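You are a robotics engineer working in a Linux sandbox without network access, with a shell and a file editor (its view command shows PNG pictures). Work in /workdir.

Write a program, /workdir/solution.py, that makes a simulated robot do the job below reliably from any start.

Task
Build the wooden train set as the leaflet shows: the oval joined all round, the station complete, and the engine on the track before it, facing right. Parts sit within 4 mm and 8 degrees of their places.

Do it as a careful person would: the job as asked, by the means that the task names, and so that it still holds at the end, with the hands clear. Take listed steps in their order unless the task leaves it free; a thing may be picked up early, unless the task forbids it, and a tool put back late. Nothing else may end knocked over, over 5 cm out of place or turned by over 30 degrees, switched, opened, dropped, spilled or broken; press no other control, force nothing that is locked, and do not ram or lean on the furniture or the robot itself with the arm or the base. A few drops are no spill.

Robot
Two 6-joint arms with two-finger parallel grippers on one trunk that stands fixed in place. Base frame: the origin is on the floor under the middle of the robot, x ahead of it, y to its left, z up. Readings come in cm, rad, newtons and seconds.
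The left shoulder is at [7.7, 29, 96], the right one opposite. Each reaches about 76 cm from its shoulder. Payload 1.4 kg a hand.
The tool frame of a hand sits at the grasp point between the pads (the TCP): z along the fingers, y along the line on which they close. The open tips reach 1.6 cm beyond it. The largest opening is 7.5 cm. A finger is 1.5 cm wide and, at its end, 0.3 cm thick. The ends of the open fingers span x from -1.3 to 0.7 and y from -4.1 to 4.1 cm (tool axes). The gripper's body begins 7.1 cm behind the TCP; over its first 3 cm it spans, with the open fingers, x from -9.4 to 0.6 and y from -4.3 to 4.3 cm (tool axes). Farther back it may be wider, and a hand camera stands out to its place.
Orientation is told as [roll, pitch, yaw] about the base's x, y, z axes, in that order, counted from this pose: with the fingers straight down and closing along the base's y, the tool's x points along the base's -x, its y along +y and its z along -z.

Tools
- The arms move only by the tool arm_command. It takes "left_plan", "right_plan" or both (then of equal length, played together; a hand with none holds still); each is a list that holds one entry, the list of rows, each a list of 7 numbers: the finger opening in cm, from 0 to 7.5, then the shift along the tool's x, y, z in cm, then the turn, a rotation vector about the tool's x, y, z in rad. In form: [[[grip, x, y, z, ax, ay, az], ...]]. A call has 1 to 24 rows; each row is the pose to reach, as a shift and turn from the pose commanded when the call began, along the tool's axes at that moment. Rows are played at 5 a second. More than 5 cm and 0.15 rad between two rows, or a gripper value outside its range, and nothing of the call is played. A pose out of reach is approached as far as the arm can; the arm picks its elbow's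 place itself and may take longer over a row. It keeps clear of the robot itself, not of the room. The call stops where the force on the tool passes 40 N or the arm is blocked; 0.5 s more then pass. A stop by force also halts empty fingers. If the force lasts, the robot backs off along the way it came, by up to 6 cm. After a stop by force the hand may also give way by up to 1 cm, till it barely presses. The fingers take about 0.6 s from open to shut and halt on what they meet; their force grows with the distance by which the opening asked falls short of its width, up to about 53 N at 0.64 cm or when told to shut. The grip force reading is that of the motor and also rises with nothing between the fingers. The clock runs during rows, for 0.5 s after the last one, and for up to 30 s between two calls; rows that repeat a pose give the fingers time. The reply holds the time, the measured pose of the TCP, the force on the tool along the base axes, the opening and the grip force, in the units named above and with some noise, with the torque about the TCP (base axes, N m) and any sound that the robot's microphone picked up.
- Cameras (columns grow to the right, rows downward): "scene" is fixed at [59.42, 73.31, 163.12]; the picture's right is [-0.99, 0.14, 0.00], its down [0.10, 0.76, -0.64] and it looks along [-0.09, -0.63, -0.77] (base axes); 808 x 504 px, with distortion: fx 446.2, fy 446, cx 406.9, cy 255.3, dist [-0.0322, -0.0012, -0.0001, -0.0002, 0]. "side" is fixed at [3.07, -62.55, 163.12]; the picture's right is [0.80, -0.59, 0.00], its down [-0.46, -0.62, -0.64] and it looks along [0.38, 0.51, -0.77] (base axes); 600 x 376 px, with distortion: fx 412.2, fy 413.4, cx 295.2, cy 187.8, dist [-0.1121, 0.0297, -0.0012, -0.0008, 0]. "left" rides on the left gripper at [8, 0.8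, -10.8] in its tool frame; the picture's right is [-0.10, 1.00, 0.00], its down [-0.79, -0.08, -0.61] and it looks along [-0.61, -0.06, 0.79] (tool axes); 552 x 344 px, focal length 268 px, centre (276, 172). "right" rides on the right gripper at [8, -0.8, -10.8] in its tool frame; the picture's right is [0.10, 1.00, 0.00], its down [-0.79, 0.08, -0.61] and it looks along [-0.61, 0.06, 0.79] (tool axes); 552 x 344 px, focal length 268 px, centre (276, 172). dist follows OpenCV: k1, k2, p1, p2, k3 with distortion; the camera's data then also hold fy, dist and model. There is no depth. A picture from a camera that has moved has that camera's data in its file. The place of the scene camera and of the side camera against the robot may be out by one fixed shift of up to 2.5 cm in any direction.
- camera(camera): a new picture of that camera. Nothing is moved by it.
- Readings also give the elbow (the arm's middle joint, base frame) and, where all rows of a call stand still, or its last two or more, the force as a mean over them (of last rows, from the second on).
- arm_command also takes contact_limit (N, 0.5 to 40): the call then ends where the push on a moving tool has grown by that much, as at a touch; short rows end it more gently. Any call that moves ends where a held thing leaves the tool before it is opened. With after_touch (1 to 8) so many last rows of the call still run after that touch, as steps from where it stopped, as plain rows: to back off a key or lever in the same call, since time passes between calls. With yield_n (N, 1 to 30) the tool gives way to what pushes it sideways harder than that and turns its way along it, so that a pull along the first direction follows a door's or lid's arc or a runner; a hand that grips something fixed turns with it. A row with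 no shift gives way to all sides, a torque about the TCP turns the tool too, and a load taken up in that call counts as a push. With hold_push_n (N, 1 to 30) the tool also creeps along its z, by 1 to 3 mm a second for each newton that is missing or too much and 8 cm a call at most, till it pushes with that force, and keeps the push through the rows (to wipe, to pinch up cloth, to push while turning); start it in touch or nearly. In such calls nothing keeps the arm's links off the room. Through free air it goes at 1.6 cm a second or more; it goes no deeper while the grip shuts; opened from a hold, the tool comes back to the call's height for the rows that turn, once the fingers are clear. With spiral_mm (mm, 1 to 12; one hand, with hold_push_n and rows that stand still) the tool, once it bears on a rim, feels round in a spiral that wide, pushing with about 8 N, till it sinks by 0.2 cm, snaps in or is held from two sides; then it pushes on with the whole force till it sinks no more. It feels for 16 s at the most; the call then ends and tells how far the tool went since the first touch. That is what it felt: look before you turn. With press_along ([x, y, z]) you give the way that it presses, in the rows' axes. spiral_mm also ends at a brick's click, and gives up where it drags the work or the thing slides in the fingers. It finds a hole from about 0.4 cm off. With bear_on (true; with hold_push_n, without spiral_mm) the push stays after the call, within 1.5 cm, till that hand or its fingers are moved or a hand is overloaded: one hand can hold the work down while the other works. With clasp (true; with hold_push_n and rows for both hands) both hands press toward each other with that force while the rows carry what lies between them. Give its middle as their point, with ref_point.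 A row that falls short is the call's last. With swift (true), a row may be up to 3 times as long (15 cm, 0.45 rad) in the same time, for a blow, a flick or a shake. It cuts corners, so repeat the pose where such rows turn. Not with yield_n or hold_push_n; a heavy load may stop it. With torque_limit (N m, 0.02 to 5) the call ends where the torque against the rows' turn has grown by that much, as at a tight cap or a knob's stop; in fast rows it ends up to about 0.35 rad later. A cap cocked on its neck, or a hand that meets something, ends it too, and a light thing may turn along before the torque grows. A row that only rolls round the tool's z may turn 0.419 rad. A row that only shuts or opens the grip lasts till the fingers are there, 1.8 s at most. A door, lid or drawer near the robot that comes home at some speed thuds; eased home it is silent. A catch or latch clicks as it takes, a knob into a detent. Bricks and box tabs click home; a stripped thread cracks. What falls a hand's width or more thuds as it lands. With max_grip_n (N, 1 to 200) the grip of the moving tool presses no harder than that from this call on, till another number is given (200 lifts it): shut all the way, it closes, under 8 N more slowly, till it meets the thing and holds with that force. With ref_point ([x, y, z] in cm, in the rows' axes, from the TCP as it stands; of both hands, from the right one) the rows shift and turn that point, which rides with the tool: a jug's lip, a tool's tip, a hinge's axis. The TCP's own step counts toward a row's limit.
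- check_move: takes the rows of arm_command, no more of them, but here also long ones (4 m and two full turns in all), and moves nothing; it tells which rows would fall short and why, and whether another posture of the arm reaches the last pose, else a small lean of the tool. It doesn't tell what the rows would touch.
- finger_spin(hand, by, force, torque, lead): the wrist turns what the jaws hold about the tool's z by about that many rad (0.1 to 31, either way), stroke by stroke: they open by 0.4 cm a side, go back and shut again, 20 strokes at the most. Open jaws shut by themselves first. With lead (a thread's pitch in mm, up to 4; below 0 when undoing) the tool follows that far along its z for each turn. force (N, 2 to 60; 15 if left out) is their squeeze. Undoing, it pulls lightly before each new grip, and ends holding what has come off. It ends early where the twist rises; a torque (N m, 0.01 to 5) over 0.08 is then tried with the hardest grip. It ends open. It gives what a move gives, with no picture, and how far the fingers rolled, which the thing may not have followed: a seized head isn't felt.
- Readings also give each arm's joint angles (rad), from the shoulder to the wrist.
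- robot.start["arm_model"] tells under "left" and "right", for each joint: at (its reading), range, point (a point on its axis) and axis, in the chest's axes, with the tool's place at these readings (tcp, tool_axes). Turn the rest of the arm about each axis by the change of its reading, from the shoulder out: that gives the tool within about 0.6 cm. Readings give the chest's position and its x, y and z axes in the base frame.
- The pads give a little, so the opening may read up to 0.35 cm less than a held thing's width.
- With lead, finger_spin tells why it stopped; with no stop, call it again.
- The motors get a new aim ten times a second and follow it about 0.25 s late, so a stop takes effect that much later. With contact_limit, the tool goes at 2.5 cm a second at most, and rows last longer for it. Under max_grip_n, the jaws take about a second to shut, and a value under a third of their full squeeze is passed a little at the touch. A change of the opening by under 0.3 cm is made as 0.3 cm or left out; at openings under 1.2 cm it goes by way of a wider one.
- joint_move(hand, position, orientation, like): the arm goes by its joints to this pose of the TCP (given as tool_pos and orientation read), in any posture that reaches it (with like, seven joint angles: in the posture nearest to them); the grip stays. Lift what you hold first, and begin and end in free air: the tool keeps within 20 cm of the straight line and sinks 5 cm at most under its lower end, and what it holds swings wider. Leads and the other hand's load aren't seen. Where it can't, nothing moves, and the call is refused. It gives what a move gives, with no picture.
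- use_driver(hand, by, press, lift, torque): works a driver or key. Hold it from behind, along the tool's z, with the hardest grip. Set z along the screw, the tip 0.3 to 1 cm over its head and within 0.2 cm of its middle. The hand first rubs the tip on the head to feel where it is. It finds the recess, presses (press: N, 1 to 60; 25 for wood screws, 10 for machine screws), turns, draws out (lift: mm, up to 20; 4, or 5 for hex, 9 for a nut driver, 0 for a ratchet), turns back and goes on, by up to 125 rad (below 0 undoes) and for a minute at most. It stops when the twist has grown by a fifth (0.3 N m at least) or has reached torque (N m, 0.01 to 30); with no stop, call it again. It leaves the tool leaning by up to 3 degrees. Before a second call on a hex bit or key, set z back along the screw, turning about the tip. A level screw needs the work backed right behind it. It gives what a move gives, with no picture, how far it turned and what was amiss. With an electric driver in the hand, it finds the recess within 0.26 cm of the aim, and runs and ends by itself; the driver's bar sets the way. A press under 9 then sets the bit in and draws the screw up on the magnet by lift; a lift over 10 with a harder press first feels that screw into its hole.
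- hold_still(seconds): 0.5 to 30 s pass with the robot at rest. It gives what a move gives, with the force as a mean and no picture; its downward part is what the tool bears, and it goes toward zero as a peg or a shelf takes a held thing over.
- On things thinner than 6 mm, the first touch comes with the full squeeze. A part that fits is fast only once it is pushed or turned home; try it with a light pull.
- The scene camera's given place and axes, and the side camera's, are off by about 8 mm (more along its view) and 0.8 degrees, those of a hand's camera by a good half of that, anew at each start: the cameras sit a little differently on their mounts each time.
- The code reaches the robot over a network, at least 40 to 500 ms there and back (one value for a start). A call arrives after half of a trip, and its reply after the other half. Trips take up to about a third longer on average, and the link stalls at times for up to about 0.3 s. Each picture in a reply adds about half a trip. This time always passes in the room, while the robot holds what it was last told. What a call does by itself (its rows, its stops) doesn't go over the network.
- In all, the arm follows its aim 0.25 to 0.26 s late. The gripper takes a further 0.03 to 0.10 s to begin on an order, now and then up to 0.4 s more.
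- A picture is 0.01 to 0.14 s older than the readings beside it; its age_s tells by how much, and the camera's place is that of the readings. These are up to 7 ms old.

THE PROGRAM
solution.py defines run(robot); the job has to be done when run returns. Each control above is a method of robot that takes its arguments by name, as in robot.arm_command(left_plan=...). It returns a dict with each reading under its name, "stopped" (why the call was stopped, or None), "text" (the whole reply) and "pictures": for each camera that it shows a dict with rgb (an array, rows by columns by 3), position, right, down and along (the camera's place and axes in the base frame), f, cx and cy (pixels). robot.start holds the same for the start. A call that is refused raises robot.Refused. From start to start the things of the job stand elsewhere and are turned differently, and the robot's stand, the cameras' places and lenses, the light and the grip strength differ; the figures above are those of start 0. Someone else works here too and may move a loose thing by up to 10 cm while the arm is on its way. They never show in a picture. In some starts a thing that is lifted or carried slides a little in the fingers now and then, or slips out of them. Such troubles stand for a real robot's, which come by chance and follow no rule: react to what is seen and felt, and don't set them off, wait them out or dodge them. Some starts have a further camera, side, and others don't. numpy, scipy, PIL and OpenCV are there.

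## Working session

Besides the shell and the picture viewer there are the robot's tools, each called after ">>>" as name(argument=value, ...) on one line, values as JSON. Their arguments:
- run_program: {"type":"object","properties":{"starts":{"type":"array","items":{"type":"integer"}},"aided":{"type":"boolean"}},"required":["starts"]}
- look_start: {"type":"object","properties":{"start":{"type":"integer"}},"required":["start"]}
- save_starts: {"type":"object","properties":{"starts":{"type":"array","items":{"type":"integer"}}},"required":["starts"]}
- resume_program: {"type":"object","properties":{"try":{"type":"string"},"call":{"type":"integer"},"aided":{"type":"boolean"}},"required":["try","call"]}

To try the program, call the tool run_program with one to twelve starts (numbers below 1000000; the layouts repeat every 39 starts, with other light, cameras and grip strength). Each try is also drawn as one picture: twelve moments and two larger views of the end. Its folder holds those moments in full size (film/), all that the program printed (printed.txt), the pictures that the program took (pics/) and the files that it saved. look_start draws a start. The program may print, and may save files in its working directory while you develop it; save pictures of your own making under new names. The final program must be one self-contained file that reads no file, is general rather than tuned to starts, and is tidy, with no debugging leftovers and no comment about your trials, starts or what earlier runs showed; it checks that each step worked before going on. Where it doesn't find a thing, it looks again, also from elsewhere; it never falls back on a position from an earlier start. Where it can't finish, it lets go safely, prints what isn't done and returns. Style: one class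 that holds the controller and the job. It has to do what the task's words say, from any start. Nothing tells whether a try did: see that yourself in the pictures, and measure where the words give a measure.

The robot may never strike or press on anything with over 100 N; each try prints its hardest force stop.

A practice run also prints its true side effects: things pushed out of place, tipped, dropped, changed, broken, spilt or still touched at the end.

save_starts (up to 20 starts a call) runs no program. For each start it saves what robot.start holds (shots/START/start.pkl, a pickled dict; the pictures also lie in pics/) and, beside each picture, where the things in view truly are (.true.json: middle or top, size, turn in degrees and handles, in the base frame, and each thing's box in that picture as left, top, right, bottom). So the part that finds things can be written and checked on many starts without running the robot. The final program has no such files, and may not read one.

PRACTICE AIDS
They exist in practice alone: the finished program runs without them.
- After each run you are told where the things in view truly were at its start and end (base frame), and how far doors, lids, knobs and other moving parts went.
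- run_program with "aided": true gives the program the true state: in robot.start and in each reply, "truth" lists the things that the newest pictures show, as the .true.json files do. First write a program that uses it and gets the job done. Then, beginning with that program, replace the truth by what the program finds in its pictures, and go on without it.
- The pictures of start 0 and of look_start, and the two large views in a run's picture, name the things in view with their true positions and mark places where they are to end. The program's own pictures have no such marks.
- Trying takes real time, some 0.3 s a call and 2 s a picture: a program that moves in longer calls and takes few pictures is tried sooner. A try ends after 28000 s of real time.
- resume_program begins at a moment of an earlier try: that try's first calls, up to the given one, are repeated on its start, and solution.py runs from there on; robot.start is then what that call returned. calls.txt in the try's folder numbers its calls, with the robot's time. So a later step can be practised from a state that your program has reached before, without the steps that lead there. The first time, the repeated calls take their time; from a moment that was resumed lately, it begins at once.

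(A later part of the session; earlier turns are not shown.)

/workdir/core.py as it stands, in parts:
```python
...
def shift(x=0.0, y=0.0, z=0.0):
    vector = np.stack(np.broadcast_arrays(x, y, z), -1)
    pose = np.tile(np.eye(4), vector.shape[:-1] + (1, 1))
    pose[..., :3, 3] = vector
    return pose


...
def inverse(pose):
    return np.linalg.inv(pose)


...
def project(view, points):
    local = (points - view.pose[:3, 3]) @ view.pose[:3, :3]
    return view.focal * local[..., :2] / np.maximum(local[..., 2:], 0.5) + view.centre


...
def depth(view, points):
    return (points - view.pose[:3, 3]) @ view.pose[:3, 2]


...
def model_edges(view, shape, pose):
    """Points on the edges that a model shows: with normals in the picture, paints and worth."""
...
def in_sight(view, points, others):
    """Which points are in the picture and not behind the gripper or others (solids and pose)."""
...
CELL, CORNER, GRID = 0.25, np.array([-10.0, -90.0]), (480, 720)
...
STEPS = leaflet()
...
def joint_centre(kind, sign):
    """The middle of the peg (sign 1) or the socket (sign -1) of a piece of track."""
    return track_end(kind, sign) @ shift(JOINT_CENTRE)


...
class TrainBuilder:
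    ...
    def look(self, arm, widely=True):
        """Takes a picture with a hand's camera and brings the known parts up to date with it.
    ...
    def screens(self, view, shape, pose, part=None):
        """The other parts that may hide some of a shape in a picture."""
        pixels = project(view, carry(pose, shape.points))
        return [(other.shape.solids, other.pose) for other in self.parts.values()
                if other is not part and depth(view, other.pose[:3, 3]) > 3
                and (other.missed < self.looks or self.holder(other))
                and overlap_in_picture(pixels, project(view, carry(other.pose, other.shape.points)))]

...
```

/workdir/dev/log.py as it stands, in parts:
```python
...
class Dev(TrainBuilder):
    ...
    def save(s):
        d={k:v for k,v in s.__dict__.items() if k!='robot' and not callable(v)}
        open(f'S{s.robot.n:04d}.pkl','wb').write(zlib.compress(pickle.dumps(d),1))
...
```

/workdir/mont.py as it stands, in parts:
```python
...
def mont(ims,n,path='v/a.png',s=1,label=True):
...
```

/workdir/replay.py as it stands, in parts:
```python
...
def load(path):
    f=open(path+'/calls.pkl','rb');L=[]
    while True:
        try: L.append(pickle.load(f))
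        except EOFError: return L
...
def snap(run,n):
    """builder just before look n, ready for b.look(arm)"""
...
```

View /workdir/v/a.png

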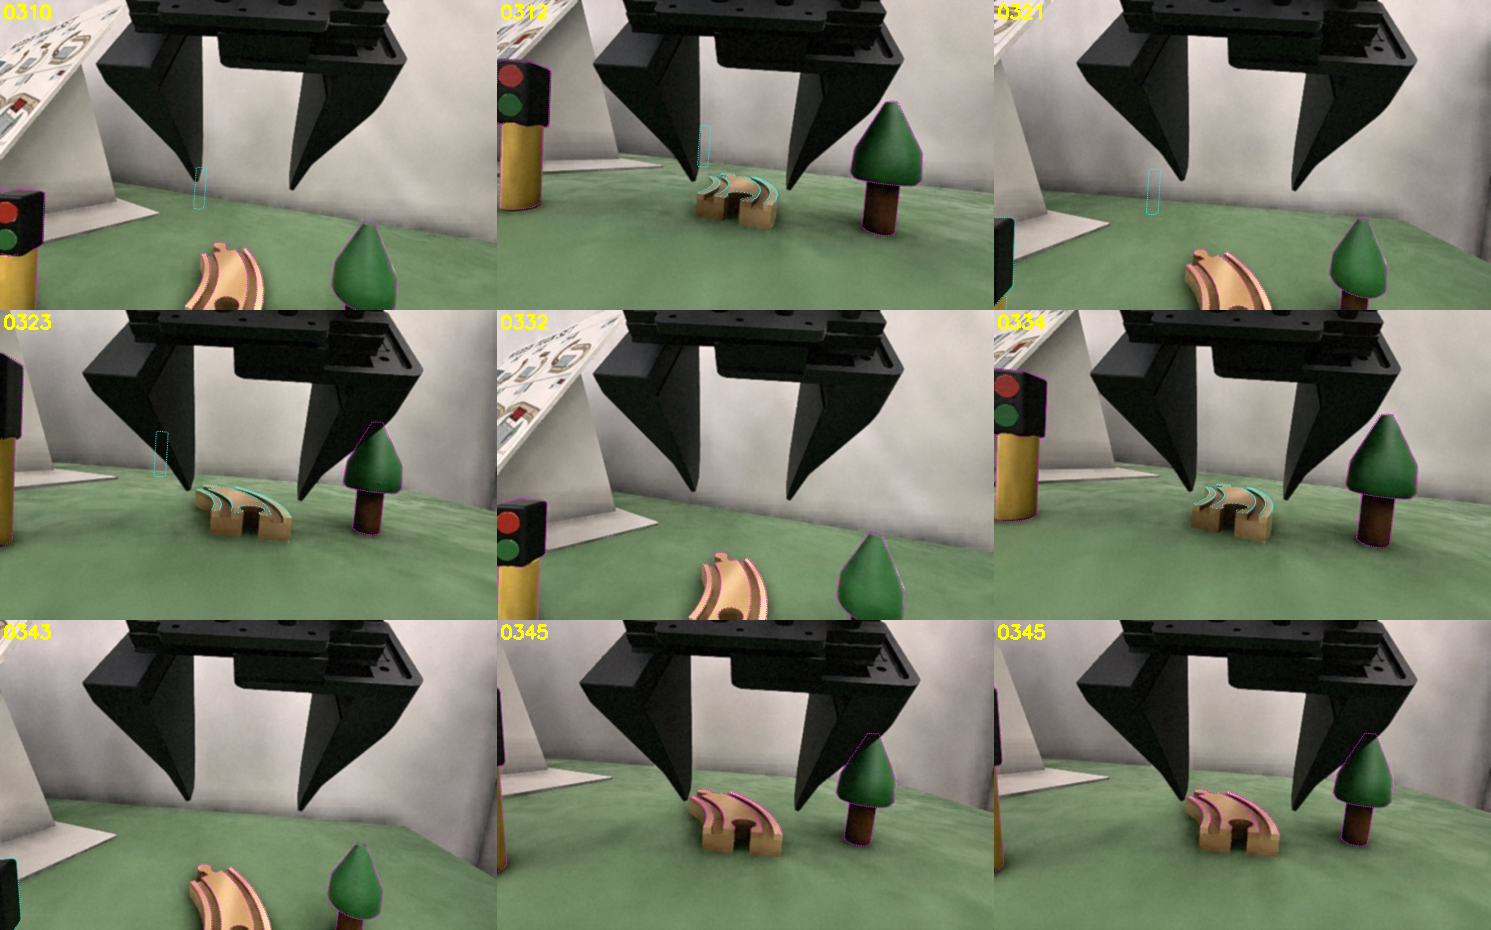

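```bash
cd /workdir && cat > lw.py <<'EOF'
# lw.py run:n ... : montage of overlay looks from several runs (nearest at or before)
import sys,glob,cv2
from mont import mont
ims=[];lab=[]
for a in sys.argv[1:]:
    r,ns=a.split(':');fs=sorted(glob.glob(glob.glob('runs/'+r)[0]+'/L*.jpg'))
    for n in ns.split(','):
        f=[f for f in fs if int(f[-8:-4])<=int(n)][-1];ims.append(cv2.imread(f)[:,:,::-1]);lab.append(r[9:]+':'+f[-8:-4])
n=len(ims);mont(ims,1 if n==1 else 2 if n<=4 else 3,s=1 if n==1 else .66 if n<=4 else .45,label=lab)
EOF
ls runs/032_start0 | grep '^L0\(09\|10\|6[0-3]\)' | tr '\n' ' '; ls runs/032_start13 | grep '^L028' | tr '\n' ' '; ls runs/032_start15 | grep '^L035' | tr '\n' ' '; python3 lw.py 032_start0:101,612,615,624,627 032_start13:283 032_start15:353,354 032_start12:208; grep -B18 'does not go' runs/032_start1[23]/log.txt | cut -d- -f2- | cut -c1-100
```

```text
L0091.jpg L0093.jpg L0096.jpg L0099.jpg L0101.jpg L0104.jpg L0106.jpg L0108.jpg L0602.jpg L0604.jpg L0608.jpg L0611.jpg L0613.jpg L0616.jpg L0618.jpg L0620.jpg L0622.jpg L0624.jpg L0627.jpg L0630.jpg L0632.jpg L0635.jpg L0637.jpg L0281.jpg L0283.jpg L0286.jpg L0289.jpg L0351.jpg L0354.jpg L0357.jpg L0359.jpg   [167] settle curve r d=[-0.5  0.2  0.6] rot=[-0.   0.2 -0.1] q=0.85 w=3.96
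  [170] after curve r d=[-0.6  0.2  0. ] rot=[-0.  0. -0.] q=0.90 w=5.04
[170 t=235] step 4 curve [ 45.04 -23.27] 0.72 True 0.0
  [177] grip curve r d=[0.4 0.4 0.5] rot=[ 0.  -0.1 -0. ] q=1.00 w=5.36
  [180] lifted curve r d=[0.5 1.5 0.3] rot=[ 0.1 -0.1 -0.7] q=0.93 w=3.92
  [184] hover curve r d=[ 0.1 -2.3 17.7] rot=[-0.3  0.2  0. ] q=0.94 w=3.92
  [186] peck curve r d=[-0.3 -0.8 11.3] rot=[-0.3  0.2  0.2] q=0.96 w=3.92
  [188] peck curve r d=[-0.4 -0.2 11.1] rot=[-0.4  0.2  0.6] q=0.96 w=3.92
  [190] peck curve r d=[-0.6 -0.1 11.3] rot=[-0.4  0.2  0.3] q=0.96 w=3.92
  [192] peck curve r d=[-0.6  0.2 11.3] rot=[-0.4  0.2 -0. ] q=0.96 w=3.92
  [194] peck curve r d=[-1.3 -0.1 11.3] rot=[-0.5  0.2  0.2] q=0.96 w=3.92
  [196] peck curve r d=[-0.6  0.6 11.4] rot=[-0.4  0.2  0.2] q=0.96 w=3.92
  [198] peck curve r d=[-0.5 -0.2 11.4] rot=[-0.5  0.3  0. ] q=0.95 w=3.92
  [200] peck curve r d=[-0.1  0.5 11.3] rot=[-0.4  0.3  0.3] q=0.96 w=3.92
  [202] peck curve r d=[-0.9  0.  11.5] rot=[-0.6  0.5 -0. ] q=0.95 w=3.92
  [204] peck curve r d=[ 0.7 -0.6 11.5] rot=[-0.3  0.2 -0.1] q=0.95 w=3.92
  [206] peck curve r d=[ 1.7 -0.6 11.7] rot=[-0.2 -0.1 -0.7] q=0.94 w=3.92
  [208] peck curve r d=[ 1.  -1.3 11.9] rot=[-0.3  0.2 -0.2] q=0.96 w=3.92
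runs/032_start12/log.txt:Setback: the curve does not go into its seat
-
  [327] settle curve l d=[ 0.6 -0.8  0.9] rot=[-0.  0. -0.] q=0.85 w=3.98
  [330] after curve l d=[ 0.7 -1.1  0.3] rot=[ 0.  -0.   0.1] q=0.88 w=5.07
[330 t=412] step 8 curve [ 47.1  -20.06] 4.11 True 0.0
  [338] grip curve r d=[ 1.2  0.2 -0.3] rot=[ 0.3 -0.2 -0.1] q=0.92 w=5.38
  [341] lifted curve r d=[ 0.5 -0.5 -0.5] rot=[ 0.1 -0.1 -2.3] q=0.83 w=3.94
  [345] hover curve r d=[-0.5 -0.6 15.2] rot=[-0.5  0.2 -0.1] q=0.90 w=3.94
  [347] peck curve r d=[ 2.1  3.4 11.5] rot=[ 0.8 -0.7 -0.1] q=0.90 w=3.94
  [349] peck curve r d=[ 0.5  0.2 11.6] rot=[ 0.1 -0.5 -0.1] q=0.83 w=3.94
  [351] peck curve r d=[ 0.4  0.1 11.3] rot=[ 0.4 -0.6 -0.1] q=0.84 w=3.94
  [353] peck curve r d=[-0.4  0.8 11.5] rot=[ 0.4 -0.5 -0. ] q=0.84 w=3.94
  [355] peck curve r d=[ 0.7  1.2 11.3] rot=[ 0.7 -0.9 -0.1] q=0.81 w=3.94
  [357] peck curve r d=[-1.1 -0.6 11.2] rot=[ 0.4 -0.8  0. ] q=0.87 w=3.94
  [359] peck curve r d=[ 0.   0.3 11.2] rot=[ 0.5 -0.7  0. ] q=0.85 w=3.94
  [361] peck curve r d=[ 0.6  0.8 11.2] rot=[ 0.6 -0.8  0. ] q=0.84 w=3.94
  [363] peck curve r d=[-0.7  0.1 11.4] rot=[ 0.6 -0.8  0.2] q=0.89 w=3.94
  [365] peck curve r d=[-0.9 -0.5 11.7] rot=[ 0.3 -0.6  0.1] q=0.91 w=3.94
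  [367] peck curve r d=[-0.3  0.5 11.7] rot=[ 0.4 -0.7  0.1] q=0.87 w=3.94
  [369] peck curve r d=[-0.6  0.8 11.6] rot=[ 0.6 -0.9  0.2] q=0.84 w=3.94
runs/032_start13/log.txt:Setback: the curve does not go into its seat
```

View /workdir/v/a.png

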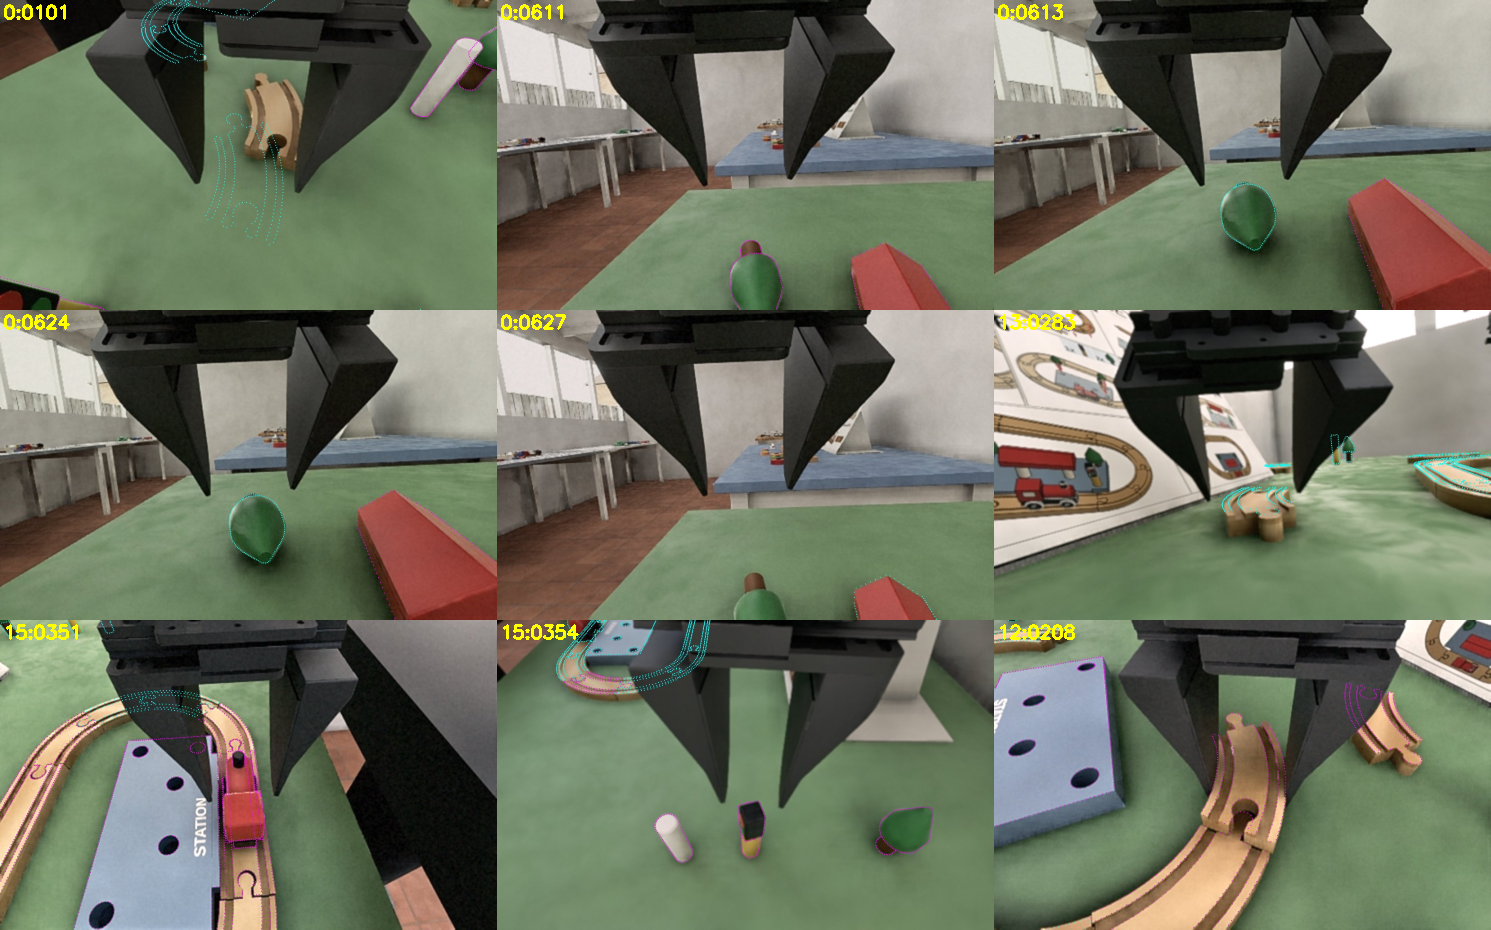

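```bash
cd /workdir && grep -A14 'does not go' runs/032_start12/log.txt | cut -c1-100; grep -A22 'does not go' runs/032_start13/log.txt | cut -c1-100; cat > lz.py <<'EOF'
# lz.py run:n,n x y half : zoomed raw pictures around a point of the overlay (full-size overlay px)
from replay import *
from mont import mont
ims=[];lab=[]
for a in sys.argv[1:]:
    r,ns=a.split(':')
    for n in map(int,ns.split(',')):
        b,arm,pic=snap(r,n);v=b.look(arm,False);p=arm.held
        c=project(v,(p.pose@joint_centre(p.kind,-1)@shift(-.6,0,1.2))[:3,3]) if p.kind in('curve','straight') else project(v,p.pose[:3,3])
        k=6;h=42;M=np.array([[k,0,k*(h-c[0])],[0,k,k*(h-c[1])]])
        im=cv2.warpAffine((255*np.clip(v.colour/255,0,1)**.7).astype('u1'),M,(2*h*k,2*h*k),flags=cv2.INTER_CUBIC)
        for q in b.parts.values():
            if depth(v,q.pose[:3,3])<4: continue
            P=model_edges(v,q.shape,q.pose)[0];P=P[in_sight(v,P,b.screens(v,q.shape,q.pose,q))]
            for u in (project(v,P)-c+h)*k: cv2.circle(im,(int(u[0]),int(u[1])),1,(255,0,255) if q is p else (0,255,255),-1)
        ims.append(im[::-1,::-1]);lab.append(str(n))
mont(ims,3,s=1,label=lab)
EOF
python3 lz.py 032_start12:184,192,208 032_start13:345,351,369
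```

```text
Setback: the curve does not go into its seat
[211 t=286] step 4 curve [46.11 -5.23] 1.84 True 0.0
  [215] hover curve r d=[ 0.1  0.5 18.6] rot=[ 0.1 -0.1  0.1] q=0.93 w=3.92
  [217] peck curve r d=[-1.9 -1.1 11.6] rot=[-0.4  0.4  0. ] q=0.95 w=3.92
  [219] peck curve r d=[1.3 0.8 6.2] rot=[-0.1 -0.   0.1] q=0.96 w=3.92
  [219] settle curve r d=[1.  0.7 6.1] rot=[-0.   0.1 -0.2] q=0.96 w=3.92
  [221] settle curve r d=[-0.9 -0.6  0.9] rot=[-0.2  0.3  0.2] q=0.95 w=3.92
  [223] settle curve r d=[-0.3 -0.3  0.6] rot=[-0.1  0.1 -0.2] q=0.95 w=3.92
  [226] after curve r d=[0.2 0.  0.4] rot=[-0.2 -0.  -0.1] q=1.00 w=5.0
[226 t=301] step 5 straight [ 41.49 -35.2 ] 1.8 True 0.0
  [233] grip straight r d=[ 0.3 -0.7  0.5] rot=[-0.  -0.1 -0. ] q=0.98 w=5.44
  [236] lifted straight r d=[-0.2  0.1  0. ] rot=[0.1 0.2 0.2] q=1.00 w=3.89
  [241] hover straight r d=[-3.  -2.8 13.6] rot=[-0.8  0.5 -0.2] q=0.98 w=3.89
  [243] peck straight r d=[-1.7 -0.8 11.6] rot=[-0.4  0.2 -0.2] q=0.99 w=3.89
  [245] peck straight r d=[-1.3 -0.6 11.3] rot=[-0.6  0.2 -0.2] q=0.99 w=3.89
Setback: the curve does not go into its seat
[372 t=468] aside curve [37.09 22.83] 4.38
  [375] down curve r d=[-0.  -0.7 -0.1] rot=[-0.2 -0.4 -0.1] q=0.84 w=3.94
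[378 t=477] doubt 6 [49.51 17.22 -0.03]
[381 t=485] doubt 8 [49.09 17.47  0.34]
[383 t=488] step 8 curve [ 50.33 -16.99] 3.66 True 0.0
  [391] grip curve r d=[0.7 0.6 1. ] rot=[-0.1  0.  -0.1] q=0.96 w=5.42
  [394] lifted curve r d=[0.6 0.1 0.5] rot=[-0.4 -0.3 -2. ] q=0.79 w=3.98
  [398] hover curve r d=[-1.9 -0.5 15.1] rot=[-0.3  0.3  0.2] q=0.86 w=3.98
  [400] peck curve r d=[-1.  -0.8  5.3] rot=[-0.2  0.1 -0. ] q=0.79 w=3.98
  [400] settle curve r d=[-1.3 -2.   5.5] rot=[-0.2  0.1  0.1] q=0.79 w=3.98
  [402] settle curve r d=[-0.1  0.5  0.9] rot=[-0.2 -0.1  0.1] q=0.82 w=3.98
  [405] after curve r d=[-0.4  0.5  0.3] rot=[-0.2  0.1  0.1] q=0.90 w=5.07
[405 t=514] touch up 2 0.35
  [412] grip curve r d=[0.8 0.1 0.5] rot=[-0.1  0.1 -0.2] q=0.78 w=5.34
  [414] settle curve r d=[-1.3 -0.2 -0.1] rot=[ 0.2  0.7 -0.4] q=0.81 w=3.98
  [416] settle curve r d=[-1.1 -0.4  0.6] rot=[-0.   0.4 -0.2] q=0.80 w=3.98
  [418] settle curve r d=[-0.8 -0.   0.6] rot=[-0.3  0.3  0. ] q=0.73 w=3.98
[421 t=529] step 9 curve [ 75.93 -12.7 ] inf True False
[421 t=529] aside curve [ 75.93 -12.7 ] inf
[421 t=529] drag curve 1.46 [-6.76 -1.81  0.  ]
[431 t=549] doubt 9 [ 74.87 -12.62   0.6 ]
[433 t=554] step 9 curve [ 75.37 -12.79] inf True False
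```

View /workdir/v/a.png

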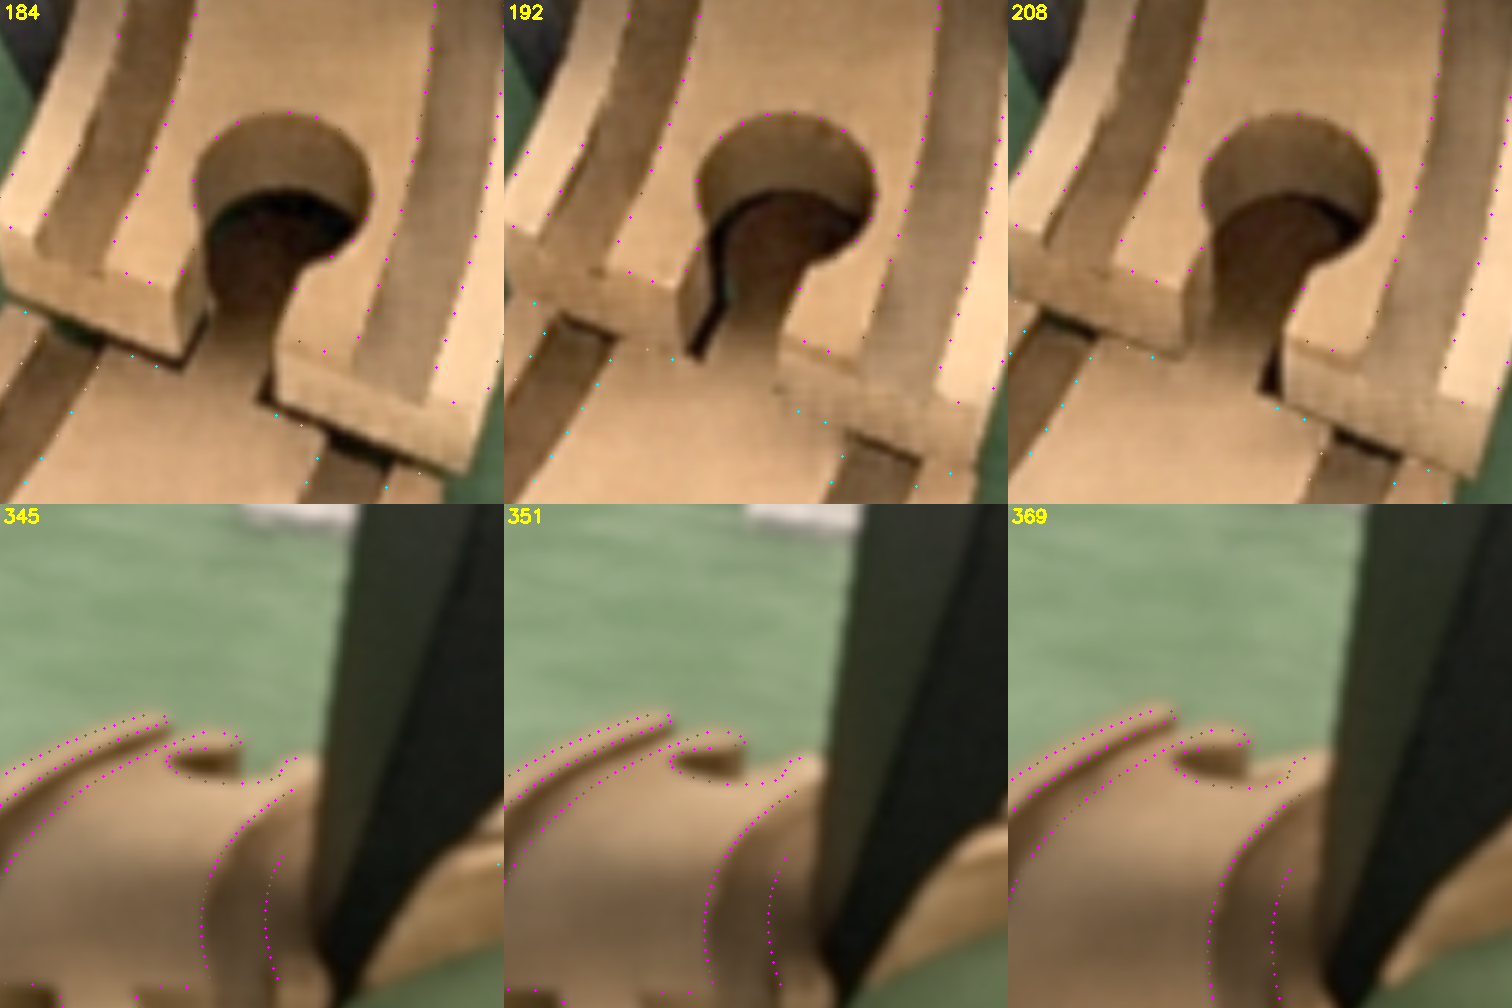

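```bash
cd /workdir && cat > t36.py <<'EOF'
# pecks of track: error at the socket in the joint's frame, and result
from replay import *
import re
rows=[]
for r in sorted(glob.glob('runs/'+sys.argv[1]+'*')):
    step=None
    for l in open(r+'/log.txt'):
        m=re.match(r'\[\d+ t=\d+\] step (\d+)',l)
        if m: step=STEPS[int(m[1])]
        m=re.match(r'  \[(\d+)\] peck (curve|straight)',l)
        if m:
            b,arm,pic=snap(os.path.basename(r),int(m[1]));b.walls=np.zeros(GRID);v=b.look(arm,False);p=arm.held;bf=b.occupants[step.index-1]
            if not bf: continue
            J=bf.pose@joint_centre(bf.kind,1);e=(inverse(J)@p.pose@joint_centre(p.kind,-1))[:3,3]*10
            ray=-(inverse(J)@v.pose)[:3,3];ray/=np.linalg.norm(ray)
            rows.append((int(r.split('start')[1]),step.index,int(m[1]),*e,*ray))
R=np.array(rows);np.save('v/pecks_%s.npy'%sys.argv[1],R)
EOF
python3 t36.py 032 && python3 - <<'EOF'
import numpy as np,cv2
R=np.load('/workdir/v/pecks_032.npy');np.set_printoptions(precision=2,suppress=True,linewidth=150)
rim=R[:,5]>9
print(len(R),rim.sum(),'rim z',R[rim,5].mean(),R[rim,5].std())
for k in sorted({tuple(r) for r in R[:,:2]}):
    S=R[(R[:,:2]==k).all(1)];m=S[:,5]>9
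    print(k,'ray',S[0,6:],'n',len(S),'rimz %.1f'%S[m,5].mean() if m.any() else '', 'x',S[m,3].round(1),'y',S[m,4].round(1),'IN',S[~m,3:5].round(1).tolist())
EOF
```

```text
95 42 rim z 11.690908491158183 0.23555497405460354
(np.float64(0.0), np.float64(1.0)) ray [ 0.09  0.25 -0.96] n 1  x [] y [] IN [[1.0, -0.3]]
(np.float64(0.0), np.float64(2.0)) ray [ 0.09  0.24 -0.97] n 1  x [] y [] IN [[0.5, -0.6]]
(np.float64(0.0), np.float64(3.0)) ray [ 0.44  0.17 -0.88] n 1  x [] y [] IN [[0.3, -0.7]]
(np.float64(0.0), np.float64(4.0)) ray [-0.02  0.01 -1.  ] n 1  x [] y [] IN [[1.5, 0.0]]
(np.float64(0.0), np.float64(5.0)) ray [ 0.8   0.05 -0.6 ] n 3 rimz 11.5 x [-1.3  0. ] y [ 1.3 -0.3] IN [[-0.3, 0.8]]
(np.float64(0.0), np.float64(6.0)) ray [-0.62 -0.17 -0.76] n 1  x [] y [] IN [[0.4, 0.3]]
(np.float64(0.0), np.float64(7.0)) ray [-0.63 -0.17 -0.76] n 1  x [] y [] IN [[0.6, -0.2]]
(np.float64(0.0), np.float64(8.0)) ray [-0.63 -0.17 -0.76] n 1  x [] y [] IN [[0.8, -0.6]]
(np.float64(0.0), np.float64(9.0)) ray [-0.74 -0.22 -0.63] n 1  x [] y [] IN [[1.4, 0.6]]
(np.float64(12.0), np.float64(1.0)) ray [ 0.17  0.2  -0.96] n 1  x [] y [] IN [[0.3, -0.7]]
(np.float64(12.0), np.float64(2.0)) ray [ 0.32  0.22 -0.92] n 1  x [] y [] IN [[-0.0, -1.1]]
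(np.float64(12.0), np.float64(3.0)) ray [ 0.3   0.2  -0.93] n 4 rimz 11.7 x [-0.3 -0.2 -1.2] y [ 0.3  0.  -0.3] IN [[-0.1, 0.2]]
(np.float64(12.0), np.float64(4.0)) ray [ 0.39  0.17 -0.91] n 14 rimz 11.6 x [-0.3  0.1 -0.   0.1 -0.5  0.5 -0.1  0.7 -0.2  0.5  1.1  0.3 -1.7] y [-0.5 -0.2  0.3  0.5  0.7  0.7  0.2  0.3  0.7 -0.9 -1.2 -1.5  0.5] IN [[2.0, -0.3]]
(np.float64(12.0), np.float64(5.0)) ray [ 0.59  0.02 -0.81] n 4 rimz 11.9 x [-0.4 -0.2  0.2] y [1.9 1.5 1.3] IN [[0.1, 0.1]]
(np.float64(12.0), np.float64(6.0)) ray [-0.61 -0.22 -0.77] n 1  x [] y [] IN [[0.9, -0.8]]
(np.float64(12.0), np.float64(7.0)) ray [-0.61 -0.21 -0.76] n 1  x [] y [] IN [[2.2, 0.4]]
(np.float64(12.0), np.float64(8.0)) ray [-0.76 -0.36 -0.54] n 2 rimz 11.1 x [-0.2] y [-0.9] IN [[2.6, -0.5]]
(np.float64(12.0), np.float64(9.0)) ray [-0.86 -0.24 -0.45] n 1  x [] y [] IN [[0.5, 0.6]]
(np.float64(13.0), np.float64(1.0)) ray [ 0.21  0.12 -0.97] n 2 rimz 11.4 x [-0.1] y [-1.3] IN [[1.0, -0.7]]
(np.float64(13.0), np.float64(2.0)) ray [ 0.56  0.08 -0.82] n 1  x [] y [] IN [[0.7, -0.9]]
(np.float64(13.0), np.float64(3.0)) ray [ 0.41  0.17 -0.9 ] n 1  x [] y [] IN [[-0.0, 0.3]]
(np.float64(13.0), np.float64(4.0)) ray [ 0.47  0.26 -0.84] n 1  x [] y [] IN [[-0.3, -0.4]]
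(np.float64(13.0), np.float64(5.0)) ray [ 0.72  0.03 -0.69] n 1  x [] y [] IN [[0.4, -0.4]]
(np.float64(13.0), np.float64(6.0)) ray [-0.59 -0.13 -0.8 ] n 2 rimz 11.7 x [0.] y [1.4] IN [[-0.6, -0.9]]
(np.float64(13.0), np.float64(7.0)) ray [-0.61 -0.14 -0.78] n 1  x [] y [] IN [[1.0, -0.8]]
(np.float64(13.0), np.float64(8.0)) ray [-0.77 -0.51 -0.4 ] n 13 rimz 11.8 x [-1.3 -0.1  0.1  0.9 -0.1  1.5  0.5 -0.1  1.2  1.3  0.8  1.2] y [-3.6 -0.2 -0.1 -0.7 -1.2  0.6 -0.3 -0.9 -0.2  0.5 -0.5 -0.9] IN [[1.5, 0.8]]
(np.float64(14.0), np.float64(1.0)) ray [ 0.38  0.25 -0.89] n 1  x [] y [] IN [[-0.1, -0.2]]
(np.float64(14.0), np.float64(2.0)) ray [ 0.32  0.23 -0.92] n 1  x [] y [] IN [[0.4, -1.1]]
(np.float64(14.0), np.float64(3.0)) ray [ 0.32  0.22 -0.92] n 1  x [] y [] IN [[-0.2, -0.7]]
(np.float64(14.0), np.float64(4.0)) ray [ 0.32  0.22 -0.92] n 1  x [] y [] IN [[0.1, -0.0]]
(np.float64(14.0), np.float64(5.0)) ray [ 0.5   0.06 -0.87] n 2 rimz 12.1 x [-0.8] y [1.5] IN [[0.5, 0.5]]
(np.float64(14.0), np.float64(6.0)) ray [-0.63 -0.18 -0.75] n 1  x [] y [] IN [[1.3, 0.1]]
(np.float64(14.0), np.float64(7.0)) ray [-0.63 -0.16 -0.76] n 1  x [] y [] IN [[1.6, 0.1]]
(np.float64(14.0), np.float64(8.0)) ray [-0.72 -0.48 -0.5 ] n 1  x [] y [] IN [[1.7, 1.6]]
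(np.float64(14.0), np.float64(9.0)) ray [-0.7  -0.07 -0.71] n 1  x [] y [] IN [[0.9, -0.6]]
(np.float64(15.0), np.float64(1.0)) ray [ 0.22  0.19 -0.96] n 1  x [] y [] IN [[0.1, 0.4]]
(np.float64(15.0), np.float64(2.0)) ray [ 0.29  0.2  -0.94] n 1  x [] y [] IN [[1.1, -0.0]]
(np.float64(15.0), np.float64(3.0)) ray [ 0.31  0.19 -0.93] n 1  x [] y [] IN [[-0.3, -0.4]]
(np.float64(15.0), np.float64(4.0)) ray [ 0.3   0.19 -0.93] n 1  x [] y [] IN [[-0.1, 1.2]]
(np.float64(15.0), np.float64(5.0)) ray [ 0.46  0.04 -0.89] n 4 rimz 11.4 x [-2.  -2.1 -0.5] y [-0.8  0.2  1.6] IN [[2.0, 1.1]]
(np.float64(15.0), np.float64(6.0)) ray [-0.6  -0.21 -0.78] n 2 rimz 11.8 x [1.] y [1.9] IN [[1.1, 0.2]]
(np.float64(15.0), np.float64(7.0)) ray [-0.61 -0.19 -0.77] n 1  x [] y [] IN [[0.1, -0.9]]
(np.float64(15.0), np.float64(8.0)) ray [-0.61 -0.2  -0.76] n 1  x [] y [] IN [[1.5, -0.3]]
(np.float64(15.0), np.float64(9.0)) ray [-0.76 -0.21 -0.62] n 1  x [] y [] IN [[1.1, -0.2]]
(np.float64(16.0), np.float64(1.0)) ray [ 0.11  0.25 -0.96] n 1  x [] y [] IN [[0.5, -0.3]]
(np.float64(16.0), np.float64(2.0)) ray [ 0.29  0.23 -0.93] n 1  x [] y [] IN [[0.2, -0.5]]
(np.float64(16.0), np.float64(3.0)) ray [ 0.39  0.18 -0.9 ] n 1  x [] y [] IN [[0.1, -0.4]]
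(np.float64(16.0), np.float64(4.0)) ray [ 0.43  0.27 -0.86] n 1  x [] y [] IN [[0.4, -0.7]]
(np.float64(16.0), np.float64(5.0)) ray [ 0.31  0.07 -0.95] n 1  x [] y [] IN [[0.6, 0.5]]
(np.float64(16.0), np.float64(6.0)) ray [-0.71 -0.33 -0.62] n 1  x [] y [] IN [[0.8, 0.3]]
(np.float64(16.0), np.float64(7.0)) ray [-0.6  -0.15 -0.79] n 2 rimz 11.6 x [1.2] y [1.1] IN [[1.0, 0.8]]
(np.float64(16.0), np.float64(8.0)) ray [-0.74 -0.23 -0.63] n 1  x [] y [] IN [[0.8, 0.2]]
(np.float64(16.0), np.float64(9.0)) ray [-0.65 -0.18 -0.74] n 1  x [] y [] IN [[2.8, 0.1]]
```

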